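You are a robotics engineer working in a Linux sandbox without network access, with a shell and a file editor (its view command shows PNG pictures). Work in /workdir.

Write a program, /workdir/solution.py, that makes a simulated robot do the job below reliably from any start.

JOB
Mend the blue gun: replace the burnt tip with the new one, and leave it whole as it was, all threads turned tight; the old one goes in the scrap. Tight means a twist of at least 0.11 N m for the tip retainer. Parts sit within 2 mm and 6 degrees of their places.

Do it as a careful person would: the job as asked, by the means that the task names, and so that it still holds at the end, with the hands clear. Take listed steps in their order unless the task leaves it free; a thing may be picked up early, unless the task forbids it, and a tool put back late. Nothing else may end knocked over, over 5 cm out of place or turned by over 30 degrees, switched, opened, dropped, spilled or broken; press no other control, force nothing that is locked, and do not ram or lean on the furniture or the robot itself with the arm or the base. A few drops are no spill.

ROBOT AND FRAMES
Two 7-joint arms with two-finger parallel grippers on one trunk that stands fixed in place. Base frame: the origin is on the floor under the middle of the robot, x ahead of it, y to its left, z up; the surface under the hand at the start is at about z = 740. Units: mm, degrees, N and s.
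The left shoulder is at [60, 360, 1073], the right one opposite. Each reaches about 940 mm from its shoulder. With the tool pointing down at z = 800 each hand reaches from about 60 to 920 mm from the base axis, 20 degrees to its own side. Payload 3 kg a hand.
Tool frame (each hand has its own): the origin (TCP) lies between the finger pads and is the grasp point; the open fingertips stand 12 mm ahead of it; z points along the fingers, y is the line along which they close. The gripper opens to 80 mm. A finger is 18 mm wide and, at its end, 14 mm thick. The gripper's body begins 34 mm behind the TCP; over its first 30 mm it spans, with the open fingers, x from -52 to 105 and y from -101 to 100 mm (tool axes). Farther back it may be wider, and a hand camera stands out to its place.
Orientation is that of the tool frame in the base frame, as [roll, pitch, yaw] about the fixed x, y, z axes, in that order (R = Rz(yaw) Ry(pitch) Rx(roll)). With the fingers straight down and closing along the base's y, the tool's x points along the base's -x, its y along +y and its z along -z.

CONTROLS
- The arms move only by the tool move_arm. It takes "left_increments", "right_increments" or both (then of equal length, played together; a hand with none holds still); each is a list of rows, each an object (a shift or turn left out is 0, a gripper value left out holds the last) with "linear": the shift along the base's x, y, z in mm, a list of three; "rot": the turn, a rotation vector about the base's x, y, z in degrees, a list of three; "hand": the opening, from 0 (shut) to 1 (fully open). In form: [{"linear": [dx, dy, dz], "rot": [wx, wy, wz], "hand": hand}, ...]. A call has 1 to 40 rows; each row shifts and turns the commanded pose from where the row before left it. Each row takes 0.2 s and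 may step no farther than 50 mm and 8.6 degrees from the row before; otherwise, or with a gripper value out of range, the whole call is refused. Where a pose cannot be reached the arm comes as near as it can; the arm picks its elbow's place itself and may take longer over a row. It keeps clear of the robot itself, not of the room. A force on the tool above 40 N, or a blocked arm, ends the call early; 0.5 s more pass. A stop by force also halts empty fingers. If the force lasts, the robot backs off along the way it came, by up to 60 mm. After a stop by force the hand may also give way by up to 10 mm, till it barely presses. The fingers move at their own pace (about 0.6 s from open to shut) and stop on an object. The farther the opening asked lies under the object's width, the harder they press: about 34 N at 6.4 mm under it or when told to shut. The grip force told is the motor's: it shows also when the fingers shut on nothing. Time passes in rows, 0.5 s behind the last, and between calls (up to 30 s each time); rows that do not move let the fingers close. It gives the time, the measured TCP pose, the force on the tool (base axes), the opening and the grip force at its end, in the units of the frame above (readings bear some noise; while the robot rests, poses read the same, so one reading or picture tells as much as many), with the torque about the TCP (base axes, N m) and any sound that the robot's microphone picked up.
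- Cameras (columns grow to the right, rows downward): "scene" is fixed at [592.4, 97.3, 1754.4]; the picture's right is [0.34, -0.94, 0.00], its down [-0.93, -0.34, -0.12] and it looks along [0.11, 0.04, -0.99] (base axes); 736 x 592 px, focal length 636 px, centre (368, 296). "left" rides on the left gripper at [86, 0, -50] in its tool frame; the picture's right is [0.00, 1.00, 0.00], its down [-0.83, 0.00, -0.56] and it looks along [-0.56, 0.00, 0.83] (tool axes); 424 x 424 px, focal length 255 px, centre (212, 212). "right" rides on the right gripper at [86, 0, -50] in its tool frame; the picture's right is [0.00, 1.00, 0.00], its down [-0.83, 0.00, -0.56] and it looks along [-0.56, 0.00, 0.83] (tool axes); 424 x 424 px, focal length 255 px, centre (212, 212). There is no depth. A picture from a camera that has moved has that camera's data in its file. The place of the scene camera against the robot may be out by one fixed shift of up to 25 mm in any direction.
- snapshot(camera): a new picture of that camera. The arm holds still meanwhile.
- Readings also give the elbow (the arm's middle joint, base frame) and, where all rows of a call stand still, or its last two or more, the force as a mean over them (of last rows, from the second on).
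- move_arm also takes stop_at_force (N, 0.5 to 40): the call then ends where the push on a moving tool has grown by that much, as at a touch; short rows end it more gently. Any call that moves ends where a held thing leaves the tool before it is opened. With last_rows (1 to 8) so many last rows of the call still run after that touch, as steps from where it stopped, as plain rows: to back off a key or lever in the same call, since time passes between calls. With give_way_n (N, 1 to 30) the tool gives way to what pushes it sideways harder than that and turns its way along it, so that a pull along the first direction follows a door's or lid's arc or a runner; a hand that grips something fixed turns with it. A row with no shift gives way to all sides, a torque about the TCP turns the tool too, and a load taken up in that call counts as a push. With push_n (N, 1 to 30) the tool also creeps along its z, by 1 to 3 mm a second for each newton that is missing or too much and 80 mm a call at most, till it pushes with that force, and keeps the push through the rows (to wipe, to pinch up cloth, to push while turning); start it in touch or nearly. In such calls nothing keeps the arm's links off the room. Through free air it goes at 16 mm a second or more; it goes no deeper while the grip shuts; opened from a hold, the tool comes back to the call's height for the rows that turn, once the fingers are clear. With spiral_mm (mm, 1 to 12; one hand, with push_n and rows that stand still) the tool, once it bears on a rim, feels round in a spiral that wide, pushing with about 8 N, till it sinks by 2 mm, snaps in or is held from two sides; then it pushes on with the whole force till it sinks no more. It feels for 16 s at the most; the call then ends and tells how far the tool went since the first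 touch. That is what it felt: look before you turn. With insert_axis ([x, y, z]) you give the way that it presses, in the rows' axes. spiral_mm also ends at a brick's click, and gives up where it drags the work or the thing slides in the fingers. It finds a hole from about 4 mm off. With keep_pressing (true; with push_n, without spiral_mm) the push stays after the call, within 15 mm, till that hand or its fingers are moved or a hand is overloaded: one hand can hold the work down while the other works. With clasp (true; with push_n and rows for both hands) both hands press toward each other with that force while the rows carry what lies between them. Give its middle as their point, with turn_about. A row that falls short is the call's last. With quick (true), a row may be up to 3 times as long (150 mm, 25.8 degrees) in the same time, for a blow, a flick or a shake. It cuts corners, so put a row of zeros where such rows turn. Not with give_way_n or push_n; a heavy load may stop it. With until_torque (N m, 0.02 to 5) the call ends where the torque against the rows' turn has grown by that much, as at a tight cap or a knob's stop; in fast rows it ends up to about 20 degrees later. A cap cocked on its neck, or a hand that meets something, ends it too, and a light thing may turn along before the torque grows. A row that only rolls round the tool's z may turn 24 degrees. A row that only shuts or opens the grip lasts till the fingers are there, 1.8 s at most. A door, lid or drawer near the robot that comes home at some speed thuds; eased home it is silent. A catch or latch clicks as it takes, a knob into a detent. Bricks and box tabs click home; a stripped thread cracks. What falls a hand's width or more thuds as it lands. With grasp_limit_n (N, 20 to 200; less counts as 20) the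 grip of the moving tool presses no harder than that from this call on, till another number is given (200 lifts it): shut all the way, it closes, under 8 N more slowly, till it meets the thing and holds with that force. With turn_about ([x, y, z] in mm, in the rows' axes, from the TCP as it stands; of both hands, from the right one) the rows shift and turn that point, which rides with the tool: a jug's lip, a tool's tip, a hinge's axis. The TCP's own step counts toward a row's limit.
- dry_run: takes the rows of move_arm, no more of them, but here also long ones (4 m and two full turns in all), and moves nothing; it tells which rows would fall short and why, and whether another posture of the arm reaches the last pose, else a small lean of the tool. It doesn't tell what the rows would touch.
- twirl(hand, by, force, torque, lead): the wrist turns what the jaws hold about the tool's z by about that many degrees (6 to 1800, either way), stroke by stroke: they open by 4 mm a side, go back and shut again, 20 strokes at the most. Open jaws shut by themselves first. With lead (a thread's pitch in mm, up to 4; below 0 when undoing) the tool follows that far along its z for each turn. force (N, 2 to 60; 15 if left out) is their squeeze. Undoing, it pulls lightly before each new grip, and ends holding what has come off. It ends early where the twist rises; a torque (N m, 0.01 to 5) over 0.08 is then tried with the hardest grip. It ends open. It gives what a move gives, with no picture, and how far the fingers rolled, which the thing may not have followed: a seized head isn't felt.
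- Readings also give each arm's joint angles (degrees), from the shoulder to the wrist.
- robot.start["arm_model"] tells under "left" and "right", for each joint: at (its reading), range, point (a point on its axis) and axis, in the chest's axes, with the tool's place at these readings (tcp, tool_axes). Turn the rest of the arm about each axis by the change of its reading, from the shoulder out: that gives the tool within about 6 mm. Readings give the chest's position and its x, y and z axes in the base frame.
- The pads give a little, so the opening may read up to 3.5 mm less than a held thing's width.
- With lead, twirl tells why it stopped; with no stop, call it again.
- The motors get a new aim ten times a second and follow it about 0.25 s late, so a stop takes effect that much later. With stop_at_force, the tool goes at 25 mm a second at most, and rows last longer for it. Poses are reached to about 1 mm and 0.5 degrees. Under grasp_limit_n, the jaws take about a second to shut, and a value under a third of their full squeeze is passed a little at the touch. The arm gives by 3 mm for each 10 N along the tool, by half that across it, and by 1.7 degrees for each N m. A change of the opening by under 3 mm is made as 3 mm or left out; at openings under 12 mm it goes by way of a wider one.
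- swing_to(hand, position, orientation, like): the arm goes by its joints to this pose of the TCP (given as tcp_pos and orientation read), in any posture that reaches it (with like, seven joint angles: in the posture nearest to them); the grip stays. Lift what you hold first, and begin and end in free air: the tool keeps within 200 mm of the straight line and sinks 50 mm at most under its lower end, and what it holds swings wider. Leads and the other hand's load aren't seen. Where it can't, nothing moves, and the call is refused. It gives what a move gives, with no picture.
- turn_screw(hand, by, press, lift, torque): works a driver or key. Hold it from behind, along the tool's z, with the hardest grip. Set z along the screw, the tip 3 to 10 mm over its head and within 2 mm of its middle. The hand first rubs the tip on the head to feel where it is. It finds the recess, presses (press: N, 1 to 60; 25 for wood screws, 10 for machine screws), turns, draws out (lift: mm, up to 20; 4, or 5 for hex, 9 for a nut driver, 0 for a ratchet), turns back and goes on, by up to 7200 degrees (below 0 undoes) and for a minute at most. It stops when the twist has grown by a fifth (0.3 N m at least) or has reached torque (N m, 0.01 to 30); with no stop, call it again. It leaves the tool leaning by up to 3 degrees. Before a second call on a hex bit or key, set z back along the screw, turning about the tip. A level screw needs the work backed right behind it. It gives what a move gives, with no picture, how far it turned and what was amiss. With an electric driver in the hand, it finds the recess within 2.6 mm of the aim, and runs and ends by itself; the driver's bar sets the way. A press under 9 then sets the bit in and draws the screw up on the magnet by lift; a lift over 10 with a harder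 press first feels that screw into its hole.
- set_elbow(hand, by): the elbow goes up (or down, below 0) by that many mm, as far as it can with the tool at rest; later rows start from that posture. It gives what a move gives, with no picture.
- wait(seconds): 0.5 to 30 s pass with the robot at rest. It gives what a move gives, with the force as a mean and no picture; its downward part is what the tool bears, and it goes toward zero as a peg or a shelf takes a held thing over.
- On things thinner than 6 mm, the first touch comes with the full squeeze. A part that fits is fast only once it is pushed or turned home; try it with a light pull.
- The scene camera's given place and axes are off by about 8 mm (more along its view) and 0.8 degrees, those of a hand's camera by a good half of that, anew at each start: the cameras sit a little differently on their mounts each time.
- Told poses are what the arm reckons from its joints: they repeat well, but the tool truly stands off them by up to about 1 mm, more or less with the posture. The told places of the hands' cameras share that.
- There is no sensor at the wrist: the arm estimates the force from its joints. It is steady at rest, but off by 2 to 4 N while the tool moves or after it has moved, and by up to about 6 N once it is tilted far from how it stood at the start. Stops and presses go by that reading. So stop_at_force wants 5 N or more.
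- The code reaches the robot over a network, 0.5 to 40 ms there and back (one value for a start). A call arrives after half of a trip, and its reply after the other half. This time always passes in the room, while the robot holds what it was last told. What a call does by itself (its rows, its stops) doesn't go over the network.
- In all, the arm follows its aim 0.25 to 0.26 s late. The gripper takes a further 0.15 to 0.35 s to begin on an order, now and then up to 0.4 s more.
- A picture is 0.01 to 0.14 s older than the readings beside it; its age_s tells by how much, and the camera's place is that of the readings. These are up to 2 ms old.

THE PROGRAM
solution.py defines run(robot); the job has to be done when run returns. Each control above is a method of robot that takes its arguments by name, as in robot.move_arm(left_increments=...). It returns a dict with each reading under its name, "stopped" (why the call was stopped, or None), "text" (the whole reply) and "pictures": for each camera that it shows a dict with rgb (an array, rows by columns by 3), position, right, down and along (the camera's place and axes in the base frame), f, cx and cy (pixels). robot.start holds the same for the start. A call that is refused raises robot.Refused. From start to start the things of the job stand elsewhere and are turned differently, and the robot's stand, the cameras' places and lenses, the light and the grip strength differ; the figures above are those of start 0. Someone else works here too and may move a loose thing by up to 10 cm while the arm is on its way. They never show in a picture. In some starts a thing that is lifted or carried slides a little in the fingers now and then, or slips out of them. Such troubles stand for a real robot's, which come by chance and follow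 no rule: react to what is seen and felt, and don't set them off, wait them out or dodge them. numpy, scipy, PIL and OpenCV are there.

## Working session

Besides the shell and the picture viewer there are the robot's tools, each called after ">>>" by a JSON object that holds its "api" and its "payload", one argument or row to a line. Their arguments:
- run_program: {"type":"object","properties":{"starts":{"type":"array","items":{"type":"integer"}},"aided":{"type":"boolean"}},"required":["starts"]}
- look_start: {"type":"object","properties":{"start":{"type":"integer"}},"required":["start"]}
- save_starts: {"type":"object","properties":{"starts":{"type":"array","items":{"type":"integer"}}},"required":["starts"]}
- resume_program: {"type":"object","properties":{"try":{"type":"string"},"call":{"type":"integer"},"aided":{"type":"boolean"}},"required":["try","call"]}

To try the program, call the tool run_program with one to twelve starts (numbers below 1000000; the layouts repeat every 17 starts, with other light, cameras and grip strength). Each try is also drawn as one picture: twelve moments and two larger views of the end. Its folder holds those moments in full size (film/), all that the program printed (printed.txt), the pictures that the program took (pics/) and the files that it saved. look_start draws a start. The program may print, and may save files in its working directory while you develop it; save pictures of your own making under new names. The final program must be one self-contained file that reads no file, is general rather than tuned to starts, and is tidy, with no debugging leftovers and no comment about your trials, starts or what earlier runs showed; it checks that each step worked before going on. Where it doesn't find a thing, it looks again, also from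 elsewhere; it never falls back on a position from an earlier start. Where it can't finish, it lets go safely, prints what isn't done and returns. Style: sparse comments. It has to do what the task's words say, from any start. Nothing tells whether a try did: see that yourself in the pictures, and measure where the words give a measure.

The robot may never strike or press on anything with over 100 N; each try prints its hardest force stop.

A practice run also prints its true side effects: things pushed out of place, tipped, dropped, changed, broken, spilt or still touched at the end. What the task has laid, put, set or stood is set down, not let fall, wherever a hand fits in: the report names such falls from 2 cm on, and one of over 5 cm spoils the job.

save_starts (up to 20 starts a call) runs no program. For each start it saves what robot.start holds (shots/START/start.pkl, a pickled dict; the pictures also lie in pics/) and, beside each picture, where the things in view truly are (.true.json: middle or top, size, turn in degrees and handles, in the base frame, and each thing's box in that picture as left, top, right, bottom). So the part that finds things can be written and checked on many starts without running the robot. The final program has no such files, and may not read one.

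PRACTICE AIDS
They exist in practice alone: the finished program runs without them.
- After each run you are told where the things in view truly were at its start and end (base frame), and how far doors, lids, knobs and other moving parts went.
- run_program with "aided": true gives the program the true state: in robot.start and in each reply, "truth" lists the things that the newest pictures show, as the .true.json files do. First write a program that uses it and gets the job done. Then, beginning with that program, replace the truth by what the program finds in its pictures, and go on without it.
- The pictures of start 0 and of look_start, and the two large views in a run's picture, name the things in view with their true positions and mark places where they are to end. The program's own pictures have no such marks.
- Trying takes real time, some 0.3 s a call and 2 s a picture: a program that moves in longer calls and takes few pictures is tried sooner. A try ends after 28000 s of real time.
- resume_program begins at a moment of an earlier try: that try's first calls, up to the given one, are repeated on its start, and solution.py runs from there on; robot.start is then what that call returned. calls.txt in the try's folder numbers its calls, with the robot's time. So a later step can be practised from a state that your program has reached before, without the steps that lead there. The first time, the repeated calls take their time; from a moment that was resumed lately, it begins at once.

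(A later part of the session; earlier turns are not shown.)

```bash
cd /workdir && cut -c1-260 runs/012_start0/printed.txt | sed 's/move_ //' | head -240
```

```text
   PIC 0 survey
   PIC 1 survey
#1    1.9 L survey                       n4  p[ 600.3  223.6 1040.1] yaw-0.0 lean[0.1 0.1] f[-0.4  1.4  0.6] w80.1 J7 15
#2    2.7 L survey                       n1  p[ 600.3  223.6 1040.1] yaw-0.0 lean[ 0. -0.] f[-0.4  1.   0.2] w80.1 J7 14
   PIC 2 survey | new tip (644.0, 131.0, 761.0) tilt 0 yaw -109.0 | tip retainer (730.0, 90.0, 856.0) tilt 0 yaw -90.0 | gas nozzle (730.0, 90.0, 856.0) tilt 0 yaw -90.0 | burnt tip (730.0, 90.0, 869.0) tilt 0 yaw -90.0 | scrap (871.0, -23.0, 744.0) tilt None 
#4    4.3 R survey                       n3  p[ 600.7 -116.9 1040.2] yaw0.0 lean[-0.1  0.1] f[-0.9  1.1 -0.5] w80.1 J7 25
#5    5.0 R survey                       n1  p[ 600.6 -116.4 1039.4] yaw-0.0 lean[-0.  0.] f[-1.3  1.6 -0.6] w80.1 J7 25
   PIC 3 survey
   >> find ('new tip', array([645.8, 130.1, 740. ]))
   >> survey (array([730.4,  93.8, 818. ]), 90, array([870.7, -25.4,  99.3]), array([645.8, 130.1, 740. ]), 'left')
#7    9.1 R measure_gun/retire           n10  p[ 440.4 -490.4 1083.8] yaw-0.0 lean[-0.  0.] f[0.3 1.4 0.2] w80.1 J7 -12
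#8   11.8 L measure_gun                  n11  p[729.9  93.6 936.1] yaw-79.9 lean[ 0. -0.] f[-1.8  1.5  2.3] w80.1 J7 -52
#9   12.5 L measure_gun                  n1  p[729.7  94.6 935. ] yaw-80.0 lean[ 0. -0.] f[-0.8  0.7  2.5] w80.1 J7 -52
   PIC 4 measure_gun
#11   15.8 L measure_gun                  n11  p[731.7  93.2 935.2] yaw0.1 lean[-0.   0.1] f[-0.4  1.   0.3] w80.1 J7 23
#12   16.5 L measure_gun                  n1  p[731.6  93.  935.2] yaw-0.1 lean[0.  0.1] f[-0.3  1.2  0.4] w80.1 J7 23
   PIC 5 measure_gun
   >> measure_gun ([729.87, 89.26, 818.0], np.float64(-0.91))
#14   18.5 L take/take_off                n1  p[729.1  89.4 930.4] yaw-0.1 lean[0.  0.1] f[-0.8  1.3  0.6] w51.9 J7 23
#15   19.2 L take/take_off                n1  p[730.7  89.2 910.6] yaw0.4 lean[-0. -0.] f[-0.8  1.   1.3] w51.9 J7 24
#16   20.0 L take/take_off                n1  p[729.5  89.  909. ] yaw-0.1 lean[ 0. -0.] f[-0.6  1.   1.4] w51.9 J7 23
#17   20.7 L take/take_off                n1  p[729.5  89.7 910.4] yaw-0.1 lean[ 0. -0.] f[-0.2  0.5  1. ] w51.9 J7 23
#18   21.4 L take/take_off                n1  p[730.   89.4 909.4] yaw-0.1 lean[ 0. -0.] f[-0.6  0.4  0.7] w51.9 J7 23
#19   23.8 L take_off/lower_round         n9 {'stop_at_force': 9} p[730.6  89.  866.7] yaw-0.1 lean[ 0. -0.] f[-0.3  0.5  2.4] w51.9 J7 23
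#20   24.5 L take_off/lower_round         n1  p[729.9  89.5 866.3] yaw-0.1 lean[-0.1 -0.1] f[-0.3  0.3  1.9] w51.9 J7 23
#21   26.1 L take/take_off                n3  p[730.   89.6 866.2] yaw-0.1 lean[-0.1  0. ] f[-1.   1.   1.4] w31.9 J7 23
#22   29.0 L take/take_off                n12  p[729.9  89.6 890. ] yaw-0.1 lean[ 0. -0.] f[-0.2  1.2 -2.1] w31.9 J7 23 heard: pop
#23   32.3 L take/take_off                n14 {'stop_at_force': 15} p[729.6  89.7 944.2] yaw-0.1 lean[ 0. -0.] f[-0.9  1.2 -1. ] w31.9 J7 23
   >> free_spot [601.9 -14.7 740. ]
#24   33.1 L park                         n1  p[729.4  89.1 956.7] yaw-0.1 lean[ 0. -0.] f[-0.8  0.8 -0.1] w31.9 J7 23
#25   34.5 L park                         n4  p[601.8 -14.1 960. ] yaw0.1 lean[ 0.1 -0.3] f[-0.3  1.  -0.1] w31.9 J7 37
   PIC 6 park/check_hold | gas nozzle (602.0, -14.0, 950.0) tilt 0 yaw -90.0
   >> check_hold ('nozzle', np.float64(49.1))
#27   36.3 L park                         n6  p[601.5 -15.3 804.1] yaw0.0 lean[-0.  -0.1] f[-0.8  0.1  0.9] w31.9 J7 38
#28   37.1 L park                         n1  p[602.2 -15.  802.3] yaw0.0 lean[-0.1  0.4] f[-1.3 -0.2  0.5] w31.9 J7 38
#29   37.8 L park                         n1  p[602.4 -14.4 803.3] yaw0.0 lean[ 0.1 -0.1] f[-1.2 -0.1 -0.2] w31.9 J7 38
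#30   38.5 L park                         n1  p[602.3 -14.5 803.2] yaw0.0 lean[ 0.1 -0.1] f[-1.1 -0.4 -0.1] w31.9 J7 38
#31   41.8 L park                         n13 {'stop_at_force': 6} p[602.  -14.7 788. ] yaw0.0 lean[ 0.1 -0.1] f[-1.1 -0.5  1.7] w31.9 J7 38 stopped in row 13 (left hand): the force on the tool changed by as much as was asked; the commanded pose now lies
#32   43.1 L park                         n2  p[602.  -14.7 788. ] yaw0.0 lean[ 0.1 -0.1] f[-0.7 -0.6  1.7] w51.9 J7 38
#33   44.3 L park                         n3  p[601.7 -14.6 837.5] yaw0.0 lean[ 0.1 -0.1] f[0.6 0.2 0.4] w51.9 J7 38
#34   45.4 L take/take_off                n3  p[602.  -14.3 920.8] yaw0.0 lean[ 0.1 -0.1] f[-0.1  0.1  0.8] w51.9 J7 37
#35   46.8 L take/take_off                n4  p[729.8  88.8 930. ] yaw-0.1 lean[-0.4  0.1] f[-0.4  0.1  0.7] w40.9 J7 23
#36   47.5 L take/take_off                n1  p[730.1  89.9 910.5] yaw0.0 lean[ 0.2 -0.3] f[-0.7  0.2  2. ] w40.9 J7 23
#37   48.2 L take/take_off                n1  p[729.2  88.7 908.8] yaw-0.0 lean[0.1 0.2] f[-0.3  0.6  2.7] w40.9 J7 23
#38   49.0 L take/take_off                n1  p[730.4  89.1 909.8] yaw-0.0 lean[0.1 0.2] f[-0.7  0.7  2.3] w40.9 J7 23
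#39   49.7 L take/take_off                n1  p[729.9  90.1 910.8] yaw-0.0 lean[-0.3 -0.5] f[-0.3  0.2  2.3] w40.9 J7 23
#40   52.3 L take_off/lower_round         n10 {'stop_at_force': 9} p[729.7  89.3 862.8] yaw-0.0 lean[-0.2 -0.4] f[ 0.  -0.3  2. ] w40.9 J7 23
#41   53.0 L take_off/lower_round         n1  p[729.9  88.9 862.3] yaw-0.0 lean[0.1 0.2] f[-0.1 -0.2  2.4] w40.9 J7 23
#42   53.7 L take_off/lower_round         n1  p[729.8  88.8 863.6] yaw-0.0 lean[0.1 0.2] f[-0.3 -0.3  1.6] w40.9 J7 23
#43   54.5 L take_off/lower_round         n1  p[730.3  89.8 862.9] yaw0.0 lean[-0.4 -0. ] f[-0.3 -0.1  1.7] w40.9 J7 23
#44   55.2 L take_off/lower_round         n1  p[729.7  89.8 862.9] yaw0.0 lean[ 0.2 -0.3] f[-0.1  0.9  1.3] w40.9 J7 24
#45   57.0 L take/take_off                n3  p[729.6  89.7 862.9] yaw0.0 lean[ 0.2 -0.3] f[-0.5  1.   1.1] w20.9 J7 24
#46  130.5 L take_off/unscrew             twirl n0 {'by': -1400, 'force': 34, 'lead': -1.0, 'torque': 0.8} p[729.7  89.8 865.4] yaw90.8 lean[0.8 0.8] f[0.  0.5 0.1] w33.0 J7 107 fingers rolled: -990.0 strokes: 7
#47  147.3 L take_off/unscrew             twirl n0 {'by': -1400, 'force': 34, 'lead': -1.0, 'torque': 0.8} p[729.7  89.2 871.2] yaw90.6 lean[0.8 0.7] f[ 0.8  1.  -1. ] w20.9 J7 107 fingers rolled: -180.0 strokes: 2 stopped: it has come off its thread and is st
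#48  150.1 L take/take_off                n11 {'stop_at_force': 15} p[729.8  89.2 912.9] yaw90.6 lean[0.8 0.7] f[-0.1  0.3 -1.3] w20.9 J7 107
   >> free_spot [601.9 197.3 740. ]
#49  150.8 L park                         n1  p[729.4  89.6 924.6] yaw90.6 lean[0.8 0.8] f[-0.7  0.9  0.3] w20.9 J7 107
#50  154.0 L park                         n13  p[602.3 196.9 929. ] yaw0.4 lean[-0.1 -0.1] f[ 0.4 -1.2 -0.1] w20.9 J7 16
   PIC 7 park/check_hold | tip retainer (603.0, 197.0, 923.0) tilt 1 yaw -90.0 | gas nozzle (602.0, -14.0, 778.0) tilt 0 yaw -90.0
   >> check_hold ('retainer', np.float64(16.8))
#52  155.8 L park                         n6  p[602.1 197.3 770.8] yaw-0.0 lean[-0.1 -0.1] f[ 0.4 -0.2  1.3] w20.9 J7 15
#53  158.7 L park                         n13 {'stop_at_force': 6} p[602.5 197.5 756.3] yaw-0.0 lean[-0.1  0. ] f[-0.3 -0.3  2. ] w20.9 J7 15 stopped in row 11 (left hand): the force on the tool changed by as much as was asked; the commanded pose now lie
#54  159.8 L park                         n2  p[602.5 197.5 756.3] yaw-0.0 lean[-0.1  0. ] f[-0.1 -0.2  2.1] w40.9 J7 15
#55  160.9 L park                         n3  p[601.7 197.5 806.6] yaw-0.0 lean[-0.1  0. ] f[-0.4  0.  -1.3] w40.9 J7 15
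#56  162.5 L take/take_off                n4  p[601.4 197.3 919.4] yaw-0.0 lean[-0.  0.] f[-0.8  0.2 -0.6] w40.9 J7 16
#57  164.0 L take/take_off                n5  p[730.4  88.8 930.7] yaw-0.0 lean[0.1 0.2] f[-0.7  1.5  1.5] w28.8 J7 22
#58  164.9 L take/take_off                n1  p[729.4  90.4 909.7] yaw-0.0 lean[0.  0.1] f[-0.1  0.8  1.6] w28.8 J7 22
#59  165.6 L take/take_off                n1  p[730.1  88.8 909.9] yaw-0.0 lean[ 0. -0.] f[-0.4  0.9  1.3] w28.8 J7 22
#60  166.4 L take/take_off                n1  p[730.1  88.8 909.8] yaw-0.0 lean[ 0. -0.] f[-0.6  0.7  1.2] w28.8 J7 22
#61  167.1 L take/take_off                n1  p[729.8  89.7 910.2] yaw-0.0 lean[ 0. -0.] f[-0.1  0.5  1.5] w28.8 J7 22
#62  168.9 L take_off/lower_round         n6 {'stop_at_force': 9} p[730.2  89.6 883.1] yaw-0.0 lean[ 0. -0.] f[-1.   2.   2.8] w28.8 J7 22
#63  169.6 L take_off/lower_round         n1  p[729.2  88.6 883.2] yaw-0.0 lean[ 0. -0.] f[-1.   2.4  2. ] w28.8 J7 22
#64  170.3 L take_off/lower_round         n1  p[730.   89.9 883.3] yaw-0.0 lean[-0.1  0. ] f[-1.4  1.7  1.9] w28.8 J7 22
#65  171.1 L take_off/lower_round         n1  p[730.2  88.8 881.9] yaw-0.0 lean[0.  0.1] f[-1.8  2.   2.4] w28.8 J7 22
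#66  171.8 L take_off/lower_round         n1  p[730.2  89.8 884.1] yaw-0.0 lean[-0.1  0. ] f[-1.1  1.6  0.9] w28.8 J7 22
#67  173.3 L take/take_off                n3  p[730.   89.9 884.1] yaw0.0 lean[ 0.1 -0.4] f[-1.1  1.5  0.9] w9.0 J7 22
#68  174.7 L take/take_off                n4 {'stop_at_force': 15} p[729.9  90.1 896.3] yaw0.0 lean[ 0.1 -0.4] f[-0.3  1.5  0.3] w9.0 J7 22
#69  175.8 L scrap                        n2  p[729.8  89.7 944.5] yaw0.0 lean[ 0.1 -0.4] f[0.3 0.8 1.1] w9.0 J7 22
#70  182.0 L scrap                        n28  p[855.3  -8.5 944.9] yaw-205.6 lean[-15.1 -31.7] f[-1.6  0.1  3.3] w9.0 J7 -163
#71  182.7 L scrap                        n1  p[857.2  -7.6 930. ] yaw-205.5 lean[-15.  -31.7] f[-0.6  0.1  3.8] w9.0 J7 -162
   PIC 8 scrap/check_hold | tip retainer (603.0, 198.0, 749.0) tilt 0 yaw -90.0 | burnt tip (865.0, -11.0, 918.0) tilt 36 yaw 65.0
   >> check_hold ('burnt tip', 35)
#73  184.6 L scrap                        n5  p[858.5  -6.6 794.5] yaw-205.5 lean[-15.1 -31.8] f[-2.1 -1.4  2.6] w9.0 J7 -164
#74  186.9 L scrap                        n9 {'stop_at_force': 6} p[858.7  -6.5 776.3] yaw-205.4 lean[-15.1 -31.7] f[-1.6  0.5  2.5] w9.0 J7 -165
#75  188.3 L scrap                        n2  p[858.7  -6.5 776.2] yaw-205.4 lean[-15.1 -31.7] f[-1.7  0.4  2.6] w20.9 J7 -165
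#76  189.8 L scrap                        n4  p[858.1  -6.6 859.7] yaw-205.4 lean[-15.1 -31.7] f[-0.8  0.5  2.1] w20.9 J7 -162
   PIC 9 scrap | burnt tip (852.0, -2.0, 750.0) tilt 94 yaw 64.0
#78  191.0 L pick_up/locate               n3  p[858.2  -6.2 923. ] yaw-205.4 lean[-15.  -31.6] f[-0.6  0.3  2.3] w20.9 J7 -163
#79  195.3 L pick_up/locate               n19  p[645.9 131.  930.6] yaw-69.6 lean[ 0.1 -0.1] f[1.9 1.1 1.1] w80.1 J7 -43
#80  196.1 L pick_up/locate               n1  p[645.6 130.5 930.8] yaw-69.8 lean[ 0.1 -0.1] f[1.7 1.2 1. ] w80.1 J7 -43
   PIC 10 pick_up/locate
#82  198.8 L pick_up/locate               n10  p[645.8 130.8 929.9] yaw0.1 lean[-0.1 -0.1] f[-1.1  0.9  2.2] w80.1 J7 23
#83  199.5 L pick_up/locate               n1  p[645.7 130.4 929.9] yaw-0.1 lean[-0.1 -0.1] f[-0.6  1.   2.4] w80.1 J7 22
   PIC 11 pick_up/locate
   >> locate ('new tip', array([644.4, 131.4, 739.8]), array([0., 0., 1.]))
#85  201.2 L take/pick_up                 n1  p[644.2 131.  929.8] yaw-0.1 lean[-0.1 -0.1] f[0.  1.2 1.8] w25.3 J7 22
#86  202.8 L take/pick_up                 n5  p[644.5 131.7 809. ] yaw-0.1 lean[0.  0.1] f[0.5 0.1 1.8] w25.3 J7 23
   PIC 12 take/pick_up
#88  203.6 L take/pick_up                 n1  p[644.8 130.9 809. ] yaw-0.1 lean[0.  0.1] f[0.8 0.4 1.6] w25.3 J7 23
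#89  204.4 L take/pick_up                 n1  p[645.7 131.4 809.1] yaw0.5 lean[-0.   0.1] f[0.4 0.4 1.8] w25.3 J7 24
#90  205.1 L take/pick_up                 n1  p[645.4 131.4 809.1] yaw-0.1 lean[ 0.2 -0.4] f[0.7 0.6 1.6] w25.3 J7 23
#91  207.0 L pick_up/lower_round          n7 {'stop_at_force': 9} p[645.2 131.2 774.3] yaw-0.1 lean[ 0.2 -0.4] f[ 0.3 -0.5  3. ] w25.3 J7 24
#92  207.8 L pick_up/lower_round          n1  p[645.5 131.2 775.2] yaw-0.1 lean[0.  0.1] f[ 0.6 -0.3  2. ] w25.3 J7 23
#93  209.3 L take/pick_up                 n3  p[645.5 131.2 775.2] yaw-0.1 lean[0.  0.1] f[ 0.3 -0.2  2.1] w8.8 J7 23
#94  211.1 L seat_tip/set_on              n6  p[645.6 131.9 943.6] yaw-0.1 lean[0.  0.2] f[ 0.   0.8 -0.3] w8.8 J7 22
#95  212.2 L seat_tip/set_on              n3  p[729.8 118.8 944.3] yaw-0.1 lean[0.  0.1] f[-1.7  1.2 -0.4] w8.8 J7 21
#96  213.1 L seat_tip/set_on              n2  p[729.3 118.6 913.4] yaw-0.1 lean[-0.  0.] f[-1.1  1.   2. ] w8.8 J7 21
   PIC 13 set_on/check_hold | new tip (729.0, 119.0, 900.0) tilt 0 yaw -109.0
   >> check_hold ('new tip', np.float64(36.6))
#98  214.1 L seat_tip/set_on              n1  p[730.5  88.8 906.2] yaw-0.1 lean[-0.1  0.1] f[-0.2 -0.6  1.1] w8.8 J7 23
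#99  214.9 L seat_tip/set_on              n1  p[729.3  89.7 902.7] yaw0.3 lean[ 0.1 -0.3] f[-0.1  0.4  1.4] w8.8 J7 24
#100  215.8 L seat_tip/set_on              n1  p[730.1  89.2 902.9] yaw-0.1 lean[-0.1  0. ] f[-1.1  0.1  1.2] w8.8 J7 23
#101  217.1 L seat_tip/set_on              n4 {'stop_at_force': 8} p[729.9  89.4 892.4] yaw-0.1 lean[-0.1  0. ] f[-0.5 -0.5  2.1] w8.8 J7 23
#102  219.7 L seat_tip/set_on              n10 {'stop_at_force': 6} p[730.7  89.2 883.3] yaw-0.1 lean[-0.1  0.1] f[-0.4 -0.7  2.8] w8.8 J7 23 stopped in row 10 (left hand): the force on the tool changed by as much as was asked; the commanded pose now lie
#103  221.0 L seat_tip/let_go_on_gun       n2  p[730.7  89.2 883.3] yaw-0.1 lean[-0.1  0. ] f[-0.3 -0.7  3.1] w28.6 J7 23
#104  221.9 L seat_tip/let_go_on_gun       n2  p[730.5  89.3 911.7] yaw-0.1 lean[-0.1  0.1] f[0.2 1.1 1.3] w28.6 J7 23
#105  222.7 L confirm/height_on_gun        n1  p[729.9  89.2 934.4] yaw-0.1 lean[-0.1  0.1] f[-0.4  0.3  1. ] w28.6 J7 23
#106  223.4 L confirm/height_on_gun        n1  p[729.8  89.3 935.7] yaw-0.1 lean[-0.1  0. ] f[-0.5 -0.1  1.2] w28.6 J7 23
   PIC 14 confirm/height_on_gun | new tip (730.0, 90.0, 869.0) tilt 0 yaw -109.0
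   >> height_on_gun ('new tip', np.float64(0.48474565774479345))
#108  226.1 L pick_up/locate               n10  p[602.9 197.2 929.7] yaw-70.2 lean[ 0.2 -0.2] f[ 0.5 -1.3 -0.2] w79.6 J7 -50
#109  226.8 L pick_up/locate               n1  p[602.8 197.6 929.4] yaw-69.9 lean[ 0.3 -0.1] f[-0.1 -1.2 -0.3] w79.6 J7 -50
   PIC 15 pick_up/locate
#111  229.5 L pick_up/locate               n10  p[603.1 197.8 930.4] yaw0.2 lean[ 0.1 -0.4] f[ 0.   0.8 -0.3] w79.6 J7 18
#112  230.2 L pick_up/locate               n1  p[603.  197.9 930.3] yaw-0.1 lean[ 0.1 -0.4] f[-0.2  0.9 -0.2] w79.6 J7 18
   PIC 16 pick_up/locate
#114  232.7 L pick_up/locate               n9  p[601.7 197.4 930.4] yaw60.6 lean[-0.3 -0.1] f[-0.5  0.8  1.1] w79.6 J7 77
#115  233.4 L pick_up/locate               n1  p[601.5 197.3 930.4] yaw60.3 lean[-0.3 -0.1] f[-0.6  0.8  1.1] w79.6 J7 77
   PIC 17 pick_up/locate
#117  239.3 L pick_up/locate               n26  p[601.6 197.4 930.2] yaw-130.2 lean[-0.1 -0. ] f[-0.7 -0.3  2.9] w79.6 J7 -108
#118  240.0 L pick_up/locate               n1  p[601.6 197.3 930.4] yaw-130.0 lean[-0.1 -0. ] f[-0.7  0.   2.9] w79.6 J7 -108
   PIC 18 pick_up/locate
   >> locate ('retainer', array([603.1, 197.3, 740. ]), array([0., 0., 1.]))
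#120  244.5 L take/pick_up                 n18  p[603.7 198.1 930.5] yaw-0.1 lean[ 0.1 -0. ] f[-1.3  1.   1.7] w37.2 J7 18
#121  246.2 L take/pick_up                 n6  p[602.8 196.9 784.8] yaw-0.3 lean[ 0.1 -0. ] f[-1.7  0.2  1.1] w37.2 J7 20
#122  247.0 L take/pick_up                 n1  p[602.8 197.2 785.7] yaw0.3 lean[-0.4 -0.1] f[-1.5  0.4  0.7] w37.2 J7 20
#123  247.7 L take/pick_up                 n1  p[603.9 197.6 784.6] yaw0.2 lean[0.1 0. ] f[-1.2  0.1  1.3] w37.2 J7 20
#124  248.4 L take/pick_up                 n1  p[602.8 197.1 784.8] yaw-0.3 lean[ 0.1 -0. ] f[-0.4  0.4  1.5] w37.2 J7 20
   PIC 19 take/pick_up
#126  249.3 L take/pick_up                 n1  p[604.5 197.5 785. ] yaw-0.3 lean[ 0.1 -0. ] f[-0.7  0.6  1.3] w37.2 J7 20
#127  250.0 L take/pick_up                 n1  p[604.4 197.6 784.9] yaw0.3 lean[0.1 0. ] f[-0.7  0.8  1.5] w37.2 J7 20
#128  251.8 L pick_up/lower_round          n6 {'stop_at_force': 9} p[604.1 197.  756. ] yaw0.2 lean[0.1 0. ] f[-0.5  0.7  1.8] w37.2 J7 21
#129  252.5 L pick_up/lower_round          n1  p[604.  197.2 756.1] yaw0.2 lean[0.1 0. ] f[-0.7  0.7  1.9] w37.2 J7 21
#130  254.2 L take/pick_up                 n3  p[604.  197.3 756.1] yaw0.2 lean[-0.4 -0.2] f[-0.5  0.5  2.1] w20.9 J7 20
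#131  255.7 L screw_on/set_on              n6  p[603.6 197.2 892.1] yaw0.3 lean[-0.1  0.2] f[-0.6  0.9 -0.5] w0.0 J7 19 stopped in row 5 (left hand): the held thing left the tool; the commanded pose is now the measured one
Trying again: the retainer slipped out of the fingers.
#132  256.5 L find/lookouts                n1  p[603.  197.3 920.3] yaw0.3 lean[-0.1  0.2] f[-0.6 -0.1  0.2] w0.0 J7 18
#133  258.1 L find/lookouts                n3  p[ 533.6  197.2 1020. ] yaw-0.2 lean[-0.2 -0.2] f[-0.5  1.1  0.6] w79.6 J7 18
#134  258.9 L find/lookouts                n1  p[ 533.5  197.7 1020. ] yaw-0.1 lean[-0.2 -0.2] f[-0.3  1.   0.6] w79.6 J7 18
   PIC 20 find/lookouts | tip retainer (582.0, 100.0, 749.0) tilt 0 yaw -105.0
   >> find ('retainer', array([582. ,  99.5, 740. ]))
#136  261.5 L pick_up/locate               n10  p[583.1  99.  930.4] yaw-70.1 lean[ 0.1 -0.2] f[-1.2  1.   1.4] w79.6 J7 -40
#137  262.2 L pick_up/locate               n1  p[583.1  99.  930.2] yaw-69.9 lean[ 0.1 -0.2] f[-1.   0.9  1.3] w79.6 J7 -40
   PIC 21 pick_up/locate
#139  264.9 L pick_up/locate               n10  p[582.   99.6 929.8] yaw0.2 lean[-0.2  0.2] f[-0.5  0.5  1.1] w79.6 J7 28
#140  265.6 L pick_up/locate               n1  p[582.2  99.9 929.7] yaw0.0 lean[-0.2  0.2] f[-0.9  0.6  1.1] w79.6 J7 28
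   PIC 22 pick_up/locate
#142  268.1 L pick_up/locate               n9  p[581.9 100.6 929.8] yaw60.1 lean[-0.1  0.3] f[0.1 0.5 0.4] w79.6 J7 86
#143  268.9 L pick_up/locate               n1  p[582.  100.7 929.9] yaw59.9 lean[-0.1  0.3] f[0.1 0.7 0.4] w79.6 J7 85
   PIC 23 pick_up/locate
#145  274.8 L pick_up/locate               n26  p[581.9 100.4 930.3] yaw-129.7 lean[-0. -0.] f[-1.2  0.9  1.6] w79.6 J7 -97
#146  275.5 L pick_up/locate               n1  p[582.   99.8 930. ] yaw-129.8 lean[-0. -0.] f[-1.   0.8  1.5] w79.6 J7 -97
   PIC 24 pick_up/locate
   >> locate ('retainer', array([581.6,  99.5, 740. ]), array([0., 0., 1.]))
#148  279.1 L take/pick_up                 n14  p[581.6 100.4 930. ] yaw-30.0 lean[-0.2 -0.1] f[0.2 0.6 1.4] w36.3 J7 -1
#149  280.8 L take/pick_up                 n6  p[582.1  98.9 785.3] yaw-29.9 lean[-0.2 -0.1] f[-0.7 -0.4  2.7] w36.3 J7 2
#150  281.5 L take/pick_up                 n1  p[581.7 100.  784.1] yaw-29.9 lean[0.3 0.1] f[-0.6 -1.4  1.9] w36.3 J7 2
#151  282.3 L take/pick_up                 n1  p[581.2  99.1 785.4] yaw-30.4 lean[-0.1 -0. ] f[-0.7  0.4  1.3] w36.3 J7 2
#152  283.0 L take/pick_up                 n1  p[581.7  99.3 785. ] yaw-29.8 lean[-0.  0.] f[-1.   0.1  1.3] w36.3 J7 2
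   PIC 25 take/pick_up
#154  283.9 L take/pick_up                 n1  p[582.4  99.9 785.3] yaw-29.8 lean[-0.  0.] f[-1.1 -0.1  1.3] w36.3 J7 2
#155  284.6 L take/pick_up                 n1  p[583.2  98.5 785.1] yaw-30.4 lean[ 0. -0.] f[-0.9  0.5  0.9] w36.3 J7 2
#156  285.4 L take/pick_up                 n1  p[582.8  99.3 785. ] yaw-29.8 lean[-0.1  0. ] f[-0.6 -0.4  0.9] w36.3 J7 2
#157  287.1 L pick_up/lower_round          n6 {'stop_at_force': 9} p[582.8  99.2 756.1] yaw-29.8 lean[-0.  0.] f[-1.   0.8  1.7] w36.3 J7 2
#158  287.8 L pick_up/lower_round          n1  p[582.6  99.3 755.6] yaw-29.8 lean[-0.  0.] f[-1.5  1.   1.8] w36.3 J7 2
#159  288.6 L pick_up/lower_round          n1  p[582.7  99.4 755.7] yaw-30.4 lean[ 0. -0.] f[-1.4  1.4  1.5] w36.3 J7 2
#160  289.3 L pick_up/lower_round          n1  p[582.9  98.5 756.8] yaw-29.8 lean[ 0. -0.] f[-1.2  1.8  1.1] w36.3 J7 2
#161  290.1 L pick_up/lower_round          n1  p[582.5  99.3 755.6] yaw-29.8 lean[ 0. -0.] f[-1.   1.2  1.2] w36.3 J7 2
#162  291.6 L take/pick_up                 n3  p[582.5  99.4 755.6] yaw-29.8 lean[ 0. -0.] f[-1.2  1.3  1.6] w20.5 J7 2
#163  293.3 L screw_on/set_on              n6  p[582.2  99.6 924.6] yaw-29.8 lean[-0.1  0. ] f[-1.4  0.5  0.4] w20.5 J7 -1
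#164  294.7 L screw_on/set_on              n4  p[730.  119.  929.1] yaw-0.2 lean[-0.1  0.1] f[-1.8 -0.4  0.2] w20.5 J7 21
   PIC 26 set_on/check_hold | tip retainer (729.0, 119.0, 923.0) tilt 0 yaw -76.0
   >> check_hold ('retainer', np.float64(17.4))
#166  295.7 L screw_on/set_on              n1  p[730.3  88.6 922.9] yaw0.1 lean[ 0.2 -0.1] f[-0.6  0.1  0. ] w20.5 J7 24
#167  296.5 L screw_on/set_on              n1  p[729.7  89.6 918.1] yaw0.1 lean[ 0.2 -0.1] f[-0.8  0.4  0.9] w20.5 J7 23
#168  297.2 L screw_on/set_on              n1  p[729.9  89.7 917.9] yaw0.1 lean[-0.4  0.2] f[-0.4  0.6  0.9] w20.5 J7 23
#169  298.0 L screw_on/set_on              n1  p[729.4  89.2 918.9] yaw-0.4 lean[ 0.2 -0.1] f[-0.8  0.8  0.5] w20.5 J7 23
#170  298.7 L screw_on/set_on              n1  p[729.9  89.3 918.6] yaw0.1 lean[ 0.2 -0.1] f[-0.4  1.1  0.8] w20.5 J7 23
#171  302.2 L screw_on/set_on              n15 {'stop_at_force': 8} p[730.5  89.1 874.8] yaw0.1 lean[ 0.2 -0.1] f[0.2 0.7 2.5] w20.5 J7 24
#172  304.9 L screw_on/set_on              n9 {'stop_at_force': 6} p[730.9  89.6 865.5] yaw0.0 lean[ 0.2 -0.1] f[-0.2  1.2  1.8] w20.5 J7 24 stopped in row 9 (left hand): the force on the tool changed by as much as was asked; the commanded pose now lies 
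#173  376.1 L screw_on                     twirl n0 {'by': 1400, 'force': 25, 'lead': 1.0, 'torque': 0.2} p[729.5  89.2 863.2] yaw-122.2 lean[ 0.7 -0.2] f[-0.6  0.7  0.8] w32.8 J7 -90 fingers rolled: 1056.0 strokes: 8 stopped: the twist at the wrist rose to th
#174  388.1 L screw_on                     twirl n0 {'by': 90, 'force': 25, 'lead': 1.0, 'torque': 0.2} p[729.5  89.1 863.1] yaw-122.8 lean[ 0.6 -0.3] f[-1.   0.8  2.1] w32.8 J7 -90 fingers rolled: 0.0 strokes: 2 stopped: the twist at the wrist rose to the tor
#175  389.4 L screw_on/let_go_on_gun       n2  p[729.5  89.1 863.1] yaw-122.8 lean[ 0.6 -0.3] f[-0.9  0.8  2.1] w40.7 J7 -90
#176  390.5 L screw_on/let_go_on_gun       n3  p[729.6  90.  911.9] yaw-122.8 lean[ 0.6 -0.3] f[-0.5  0.1  0.8] w40.7 J7 -91
#177  391.3 L confirm/height_on_gun        n1  p[729.7  89.  919.8] yaw-122.8 lean[ 0.6 -0.3] f[0.5 0.5 0.6] w40.7 J7 -91
#178  395.2 L confirm/height_on_gun        n17  p[729.8  89.  936. ] yaw0.0 lean[ 0.1 -0.1] f[-0.5  0.8 -0.1] w40.7 J7 23
#179  395.9 L confirm/height_on_gun        n1  p[729.8  89.  936. ] yaw0.0 lean[ 0.  -0.2] f[-0.3  0.7  0.1] w40.7 J7 23
   PIC 27 confirm/height_on_gun | tip retainer (730.0, 90.0, 856.0) tilt 0 yaw -77.0
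   >> height_on_gun ('retainer', np.float64(-3.5429146594333485))
#181  398.6 L pick_up/locate               n10  p[601.9 -14.3 930.2] yaw-70.2 lean[-0.   0.1] f[-0.3  1.   0.4] w79.6 J7 -29
#182  399.3 L pick_up/locate               n1  p[601.6 -14.3 929.3] yaw-70.3 lean[-0.   0.1] f[-0.3  0.3  0.9] w79.6 J7 -29
   PIC 28 pick_up/locate
#184  402.1 L pick_up/locate               n10  p[601.6 -14.8 930.3] yaw0.3 lean[0. 0.] f[-0.5  1.3  1.6] w79.6 J7 37
#185  402.8 L pick_up/locate               n1  p[601.6 -14.7 930.2] yaw0.1 lean[0.1 0. ] f[-0.4  1.4  1.5] w79.6 J7 37
   PIC 29 pick_up/locate
   >> locate ('nozzle', array([601.8, -14.2, 739. ]), array([0., 0., 1.]))
#187  404.3 L take/pick_up                 n1  p[601.6 -14.7 930.2] yaw0.1 lean[0.1 0. ] f[-0.5  1.4  1.7] w47.7 J7 37
#188  405.7 L take/pick_up                 n4  p[602.4 -13.5 842.4] yaw0.1 lean[0.1 0.1] f[-1.   1.2  2.3] w47.7 J7 37
#189  406.4 L take/pick_up                 n1  p[601.8 -14.7 842.4] yaw0.1 lean[0.1 0. ] f[-0.2  1.7  1.9] w47.7 J7 37
#190  407.1 L take/pick_up                 n1  p[601.3 -14.2 842.1] yaw-0.3 lean[-0.3 -0.1] f[-1.   1.1  1.7] w47.7 J7 37
#191  407.9 L take/pick_up                 n1  p[601.7 -14.  841.6] yaw0.2 lean[0.2 0.1] f[-1.5  1.   1.5] w47.7 J7 38
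   PIC 30 take/pick_up
#193  408.8 L take/pick_up                 n1  p[603.2 -14.8 841.2] yaw0.1 lean[0.1 0.1] f[-1.8  1.4  1.3] w47.7 J7 37
#194  409.5 L take/pick_up                 n1  p[602.9 -14.7 842.2] yaw-0.4 lean[-0.4 -0.1] f[-0.6  1.1  1.4] w47.7 J7 37
#195  410.2 L take/pick_up                 n1  p[603.3 -14.8 841.1] yaw0.1 lean[0.1 0.1] f[-0.5  0.6  1.4] w47.7 J7 37
#196  411.0 L take/pick_up                 n1  p[601.9 -14.  841.1] yaw0.1 lean[0.1 0.1] f[0.  1.  1.1] w47.7 J7 37
#197  413.7 L pick_up/lower_round          n11 {'stop_at_force': 9} p[603.1 -15.4 789. ] yaw0.1 lean[0.1 0.1] f[-0.2  0.1  2.5] w47.7 J7 38
#198  414.4 L pick_up/lower_round          n1  p[602.7 -14.3 787.6] yaw0.1 lean[0.1 0.1] f[ 0.  -0.1  2.7] w47.7 J7 38
#199  415.3 L pick_up/lower_round          n1  p[602.7 -14.7 787.8] yaw-0.3 lean[-0.4 -0.1] f[-0.1 -0.9  2.4] w47.7 J7 37
#200  416.1 L pick_up/lower_round          n1  p[602.5 -15.  787.9] yaw0.1 lean[ 0.2 -0.4] f[ 0.  -0.2  1.8] w47.7 J7 38
#201  418.1 L take/pick_up                 n3  p[602.5 -14.9 788.2] yaw0.1 lean[ 0.2 -0.4] f[0.2 0.1 1.9] w31.9 J7 38
#202  419.9 L click_on/set_on              n6  p[602.1 -15.1 957.1] yaw0.1 lean[ 0.3 -0.3] f[ 0.3 -0.5 -0.5] w31.9 J7 37
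#203  421.5 L click_on/set_on              n5  p[730.3 119.  960.9] yaw-0.0 lean[0.1 0.1] f[-0.7  0.3 -0.2] w31.9 J7 20
   PIC 31 set_on/check_hold | gas nozzle (730.0, 120.0, 951.0) tilt 1 yaw -90.0
   >> check_hold ('nozzle', np.float64(49.6))
#205  422.4 L click_on/set_on              n1  p[730.6  90.4 955.1] yaw0.0 lean[-0.   0.1] f[ 0.1  1.2 -0.5] w31.9 J7 23
#206  423.1 L click_on/set_on              n1  p[729.3  88.9 950.7] yaw0.0 lean[-0.1  0.1] f[-0.5  1.  -0.2] w31.9 J7 23
#207  423.8 L click_on/set_on              n1  p[730.4  89.2 949.7] yaw0.0 lean[0.  0.2] f[-0.7  0.5 -0.3] w31.9 J7 23
#208  424.6 L click_on/set_on              n1  p[729.6  88.9 950.7] yaw0.0 lean[ 0.1 -0.3] f[-0.4  0.4 -0.5] w31.9 J7 23
#209  425.3 L click_on/set_on              n1  p[729.9  88.9 950.9] yaw0.0 lean[ 0.1 -0.3] f[-0.7  0.1 -1. ] w31.9 J7 23
#210  430.3 L click_on/set_on              n22 {'stop_at_force': 8} p[730.3  89.3 884.8] yaw0.0 lean[-0.1  0.1] f[-0.9  0.4  2.6] w31.9 J7 23
#211  432.5 L click_on/set_on              n9 {'stop_at_force': 6} p[730.4  89.6 876.6] yaw0.0 lean[ 0.1 -0.2] f[0.5 0.7 4. ] w31.9 J7 23 stopped in row 9 (left hand): the force on the tool changed by as much as was asked; the commanded pose now lies on 
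#212  435.5 L click_on                     n12 {'push_n': 30} p[730.4  89.5 866.1] yaw0.1 lean[ 0.  -0.5] f[-11.3   5.8  29.9] w31.9 J7 23 heard: snap
#213  437.6 L click_on/let_go_on_gun       n2  p[730.4  89.5 866.1] yaw0.1 lean[ 0.  -0.5] f[-1.  -0.1  3. ] w51.9 J7 23
#214  438.8 L click_on/let_go_on_gun       n3  p[729.8  89.4 895.4] yaw0.1 lean[-0.1 -0. ] f[-0.6  1.5  0.5] w51.9 J7 23
#215  439.7 L confirm/height_on_gun        n2  p[729.7  89.3 935.7] yaw0.1 lean[-0.2 -0. ] f[0.2 1.1 0. ] w51.9 J7 23
#216  440.5 L confirm/height_on_gun        n1  p[729.6  89.3 935.7] yaw0.1 lean[-0.2 -0. ] f[0.2 1.4 0.5] w51.9 J7 23
   PIC 32 confirm/height_on_gun | gas nozzle (730.0, 90.0, 856.0) tilt 0 yaw -90.0
   >> height_on_gun ('nozzle', np.float64(-0.11765262823120476))
The gun is mended.
```

View /workdir/runs/012_start0/film.png

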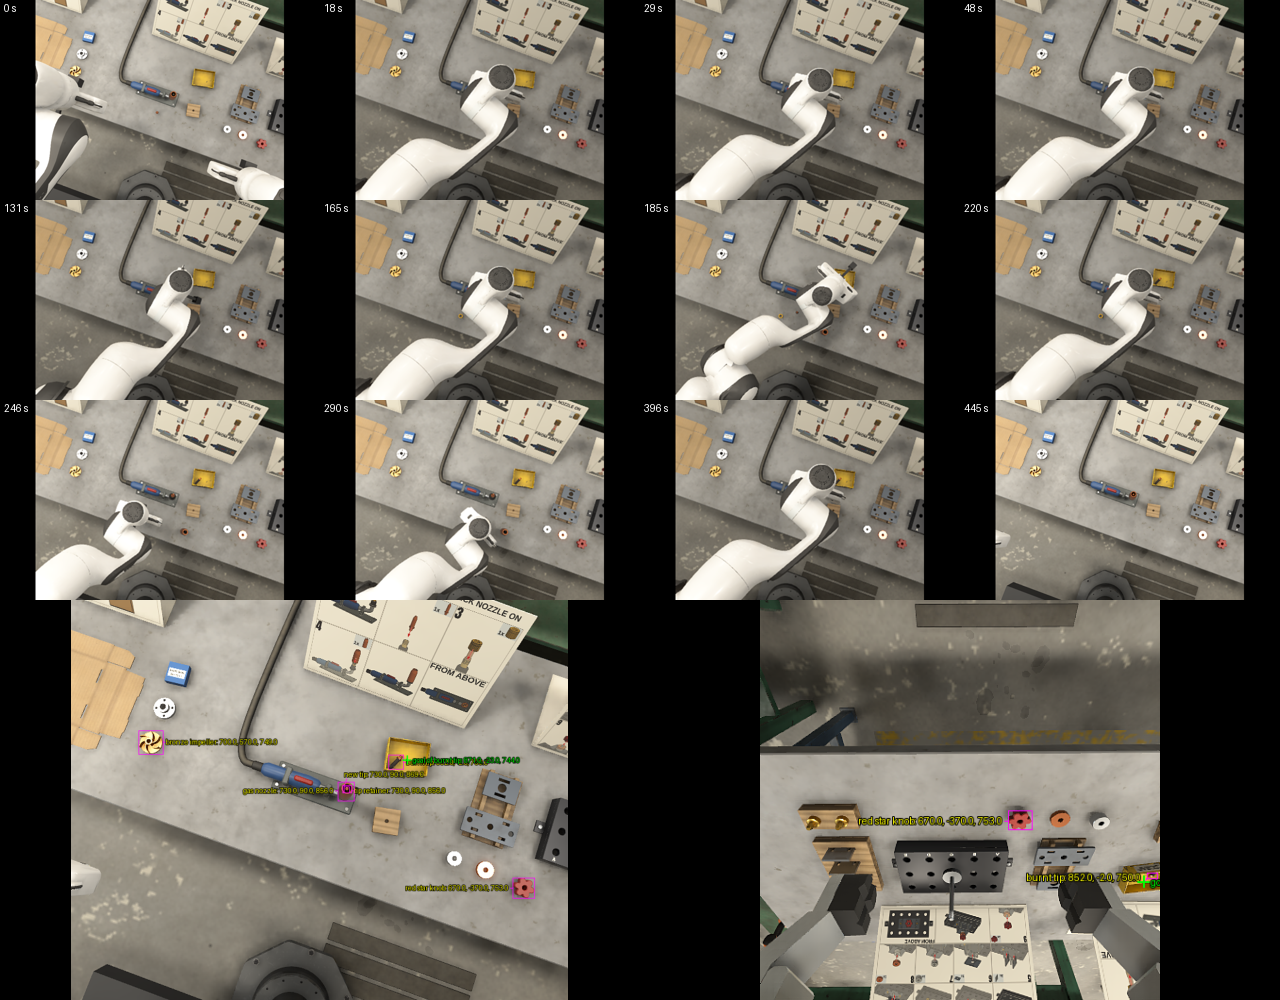

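```bash
cd /workdir && cat > show.sh <<'EOF'
#!/bin/bash
# compact log: drops single-row settle moves
grep -v -E ' move_ n1  p' runs/$1/printed.txt | sed 's/move_ //; s/  */ /g; s/np.float64//g; s/array//g; s/the force on the tool changed.*/F/' | cut -c1-${2:-230}
EOF
chmod +x show.sh; ./show.sh 012_start2 | awk '/seat_tip/{f=1} f||/Trying/' | head -90
```

```text
#101 204.5 R seat_tip/set_on n6 p[ 644.7 -163. 944. ] yaw-0.1 lean[0.3 0.2] f[-0.5 0.4 -1.1] w9.0 J7 20
#102 205.9 R seat_tip/set_on n4 p[780.4 -90.2 944. ] yaw0.0 lean[0.1 0. ] f[-0.8 0.8 -0.9] w9.0 J7 22
#103 206.8 R seat_tip/set_on n2 p[780.5 -90.1 913.1] yaw0.0 lean[0.1 0. ] f[-0.3 -0.5 -0.4] w9.0 J7 22
 PIC 13 set_on/check_hold | new tip (779.0, -90.0, 899.0) tilt 0 yaw -146.0
 >> check_hold ('new tip', (37.0))
#110 213.3 R seat_tip/set_on n4 {'stop_at_force': 8} p[781.1 -59.9 892.6] yaw-0.0 lean[ 0.1 -0. ] f[-0.4 -0.5 -0.1] w9.0 J7 24
#111 216.0 R seat_tip/set_on n10 {'stop_at_force': 6} p[781.4 -60. 883.5] yaw-0.0 lean[ 0.1 -0. ] f[-0.6 0.5 0.6] w9.0 J7 24 stopped in row 10 (right hand): F
#112 217.3 R seat_tip/let_go_on_gun n2 p[781.4 -59.9 883.5] yaw0.0 lean[-0.4 -0. ] f[-0.3 0.7 0.4] w29.1 J7 24
#113 218.2 R seat_tip/let_go_on_gun n2 p[781.2 -60.1 911.7] yaw0.0 lean[-0.4 -0. ] f[ 0.1 0. -0.8] w29.1 J7 24
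 PIC 14 confirm/height_on_gun | new tip (780.0, -60.0, 869.0) tilt 0 yaw -146.0
 >> height_on_gun ('new tip', (0.05303725604842301))
#117 222.4 R pick_up/locate n10 p[ 704.6 -251. 930.3] yaw70.1 lean[ 0.1 -0. ] f[1.2 0.1 0.1] w79.5 J7 -55
 PIC 15 pick_up/locate
#120 225.9 R pick_up/locate n10 p[ 705. -251. 929.7] yaw0.1 lean[0. 0.] f[-0.1 -0.1 -0.6] w79.5 J7 11
 PIC 16 pick_up/locate
#123 229.1 R pick_up/locate n9 p[ 705.3 -252. 930.2] yaw-60.4 lean[ 0.2 -0.1] f[-0.6 0.4 0.2] w79.5 J7 67
 PIC 17 pick_up/locate
#126 235.7 R pick_up/locate n26 p[ 705.2 -251.9 930. ] yaw130.2 lean[-0.1 -0.2] f[-0.3 0.8 0.8] w79.5 J7 -111
 PIC 18 pick_up/locate
 >> locate ('retainer', ([ 705.2, -251. , 740.4]), ([0., 0., 1.]))
#129 240.3 R take/pick_up n16 p[ 705. -250.7 929.7] yaw14.9 lean[ 0.1 -0.1] f[-0.4 -0.3 -1. ] w37.0 J7 -4
#130 242.0 R take/pick_up n6 p[ 705. -250.8 786.2] yaw15.2 lean[ 0. -0.1] f[-0.3 0.6 -0.7] w37.0 J7 -3
 PIC 19 take/pick_up
#136 246.8 R pick_up/lower_round n6 {'stop_at_force': 9} p[ 705.5 -251.1 756.1] yaw15.2 lean[ 0. -0.1] f[-1. 0.4 0.6] w37.0 J7 -3
#141 251.2 R take/pick_up n3 p[ 705.7 -250.5 755.2] yaw15.2 lean[ 0. -0.1] f[-0.5 0.2 0.9] w20.7 J7 -3
#142 252.9 R screw_on/set_on n6 p[ 706.1 -251. 924.7] yaw15.2 lean[0.1 0.2] f[-0.5 0.5 -1.4] w20.7 J7 -4
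#143 254.4 R screw_on/set_on n5 p[780.9 -90.5 929.9] yaw-0.1 lean[-0.1 0. ] f[-0.4 0.4 0.5] w20.7 J7 22
 PIC 20 set_on/check_hold | tip retainer (779.0, -90.0, 924.0) tilt 0 yaw 67.0
 >> check_hold ('retainer', (17.0))
#150 261.8 R screw_on/set_on n15 {'stop_at_force': 8} p[780.1 -59.9 875.6] yaw0.0 lean[0.4 0. ] f[0.5 0.4 0.6] w20.7 J7 24
#151 263.5 R screw_on/set_on n10 {'stop_at_force': 6} p[780.8 -60.3 872.2] yaw0.0 lean[0.4 0. ] f[ 0.5 -0.5 1.6] w20.7 J7 24 stopped in row 6 (right hand): F
 PIC 21 set_on/check_hold | new tip (779.0, -60.0, 870.0) tilt 1 yaw -146.0 | tip retainer (779.0, -60.0, 866.0) tilt 0 yaw 67.0
 >> check_hold ('retainer', (26.3))
#153 325.0 R screw_on twirl n0 {'by': 1400, 'force': 25, 'lead': 1.0, 'torque': 0.2} p[780. -59.7 869.8] yaw-79.4 lean[ 0.3 -0.5] f[0.1 0.8 0. ] w33.6 J7 98 fingers rolled: 980.0 strokes: 6
#154 349.6 R screw_on twirl n0 {'by': 1400, 'force': 25, 'lead': 1.0, 'torque': 0.2} p[779.1 -60.1 869.4] yaw-8.9 lean[ 0.1 -0.5] f[ 0. -0.6 0.9] w32.5 J7 32 fingers rolled: 135.0 strokes: 3 stopped: the twist at the wrist rose to
#155 363.7 R screw_on twirl n0 {'by': 90, 'force': 25, 'lead': 1.0, 'torque': 0.2} p[779.1 -59.6 869.5] yaw-39.4 lean[-0. -0.5] f[-0.4 0.5 0.5] w32.5 J7 60 fingers rolled: 29.0 strokes: 2 stopped: the twist at the wrist rose to th
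#156 365.0 R screw_on/let_go_on_gun n2 p[779.1 -59.5 869.5] yaw-39.4 lean[-0. -0.5] f[-0.4 0.6 0.8] w40.6 J7 60
#157 366.1 R screw_on/let_go_on_gun n3 p[778.9 -60. 911.7] yaw-39.4 lean[-0. -0.5] f[-0.2 -0.6 -0.1] w40.6 J7 60
#159 368.6 R confirm/height_on_gun n6 p[780.5 -60.2 934.3] yaw0.0 lean[ 0.1 -0.1] f[ 0.3 0. -0.3] w40.6 J7 23
 PIC 22 confirm/height_on_gun | new tip (780.0, -60.0, 869.0) tilt 0 yaw -169.0 | tip retainer (780.0, -60.0, 856.0) tilt 0 yaw 8.0
 >> height_on_gun ('retainer', None)
Trying again: the retainer is not seated.
#162 370.7 R find/lookouts n3 p[ 710.7 -59.9 1020.9] yaw0.0 lean[ 0.1 -0.2] f[-0.4 0. 0.4] w79.5 J7 25
 PIC 23 find/lookouts
#165 374.1 R find/lookouts n10 p[ 771.2 -64. 1019.9] yaw70.0 lean[-0.2 -0.2] f[-0.5 0.5 -0.3] w79.5 J7 -44
 PIC 24 find/lookouts
#168 379.3 R find/lookouts n19 p[ 770.5 -63.7 1020. ] yaw-70.0 lean[-0.1 -0.1] f[ 0.2 -0.6 0.2] w79.5 J7 90
 PIC 25 find/lookouts
#171 383.2 R lookouts/retire n13 p[ 440.3 -490.7 1082. ] yaw0.4 lean[-0. 0.2] f[0.8 1. 1. ] w79.5 J7 -8
#172 386.5 L find/lookouts n10 p[ 688.9 161.4 1019.7] yaw0.0 lean[0. 0.] f[-0.5 0.6 -0.4] w80.1 J7 19
 PIC 26 find/lookouts
#175 390.4 L lookouts/retire n10 p[ 440.3 490. 1082.4] yaw-0.1 lean[-0.2 -0.1] f[-0.8 -1. -1.2] w80.1 J7 -14
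#176 393.3 R find/lookouts n8 p[ 689.5 -281.1 1020.5] yaw-0.1 lean[-0.1 0. ] f[-0.1 0.1 -0.3] w79.5 J7 4
 PIC 27 find/lookouts
#179 396.6 R find/lookouts n6 p[ 580.4 -60.9 1019.2] yaw-0.2 lean[-0.2 0. ] f[ 0.2 -1. -0.1] w79.5 J7 29
 PIC 28 find/lookouts
#182 403.0 R find/lookouts n25 p[ 780.5 -82.9 1020. ] yaw180.0 lean[-0.3 -0. ] f[ 0.1 -0.4 -0.6] w79.5 J7 -155
 PIC 29 find/lookouts
#185 409.4 R lookouts/retire n25 p[ 440.4 -490.6 1085.1] yaw-0.1 lean[ 0.2 -0. ] f[0.7 0.4 0.1] w79.5 J7 -16
#186 412.1 L find/lookouts n7 p[ 690.2 361.2 1020.7] yaw0.0 lean[-0. -0.] f[-0.6 -1.1 -0.2] w80.1 J7 -1
 PIC 30 find/lookouts
#189 416.9 L lookouts/retire n7 p[ 441.4 490. 1083.4] yaw0.0 lean[-0. -0.] f[-1.9 -0.8 -1.1] w80.1 J7 -14
#190 418.9 R find/lookouts n7 p[ 691.1 -480.1 1020.3] yaw0.2 lean[0.1 0.2] f[-0.8 0.5 1. ] w79.5 J7 -12
 PIC 31 find/lookouts
Trying again: the retainer was not found.
#193 422.4 R find/lookouts n11 p[ 709.2 -59.7 1020.6] yaw-0.5 lean[-0.5 -0.4] f[-0.4 0.5 0.4] w79.5 J7 28
 PIC 32 find/lookouts
#196 425.8 R find/lookouts n10 p[ 770.6 -64.9 1020.1] yaw70.0 lean[-0. 0.2] f[-0.4 0.2 0.8] w79.5 J7 -43
 PIC 33 find/lookouts
#199 431.0 R find/lookouts n19 p[ 771.1 -64.9 1020. ] yaw-70.0 lean[-0. 0.3] f[-0.6 0.4 0. ] w79.5 J7 91
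 PIC 34 find/lookouts
#202 435.7 R lookouts/retire n13 p[ 440.1 -489.7 1084. ] yaw0.0 lean[ 0.2 -0.1] f[1. 0.5 0.1] w79.5 J7 -10
#203 439.0 L find/lookouts n10 p[ 689.4 162. 1020.2] yaw0.0 lean[-0. -0.] f[-0.4 1.6 -1.8] w80.1 J7 19
 PIC 35 find/lookouts
#206 443.1 L lookouts/retire n10 p[ 439.5 490.1 1082.7] yaw-0.1 lean[-0.2 -0.1] f[-0.3 0.5 0.9] w80.1 J7 -13
#207 445.2 R find/lookouts n8 p[ 690.3 -280.4 1020.5] yaw-0.1 lean[0. 0.1] f[0. 0.4 0.4] w79.5 J7 5
 PIC 36 find/lookouts
#210 448.5 R find/lookouts n6 p[ 580.7 -60. 1020.2] yaw-0.1 lean[-0.2 -0.1] f[ 0. -0.4 0. ] w79.5 J7 30
 PIC 37 find/lookouts
#213 454.8 R find/lookouts n25 p[ 781. -83.1 1019.5] yaw180.3 lean[0.2 0. ] f[ 0.1 -0.2 0.4] w79.5 J7 -154
 PIC 38 find/lookouts
#216 461.2 R lookouts/retire n25 p[ 441. -490. 1082.4] yaw-0.1 lean[ 0.4 -0.2] f[ 0.2 0.3 -0.2] w79.5 J7 -19
#217 463.1 L find/lookouts n7 p[ 691. 359.2 1020.7] yaw-0.0 lean[0. 0.1] f[-0.6 -0.4 -0.8] w80.1 J7 -1
 PIC 39 find/lookouts
#220 465.9 L lookouts/retire n7 p[ 439.6 489.9 1082.8] yaw-0.1 lean[-0.1 -0.2] f[ 1.5 1. -0.8] w80.1 J7 -14
#221 467.8 R find/lookouts n7 p[ 690.1 -480. 1020. ] yaw0.0 lean[-0.1 0.3] f[-0.2 0.7 0.1] w79.5 J7 -10
 PIC 40 find/lookouts
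Trying again: the retainer was not found.
#224 471.4 R find/lookouts n11 p[ 710.7 -60.6 1020.2] yaw-0.1 lean[-0.3 0.2] f[-0.6 0.3 -0.3] w79.5 J7 29
 PIC 41 find/lookouts
```

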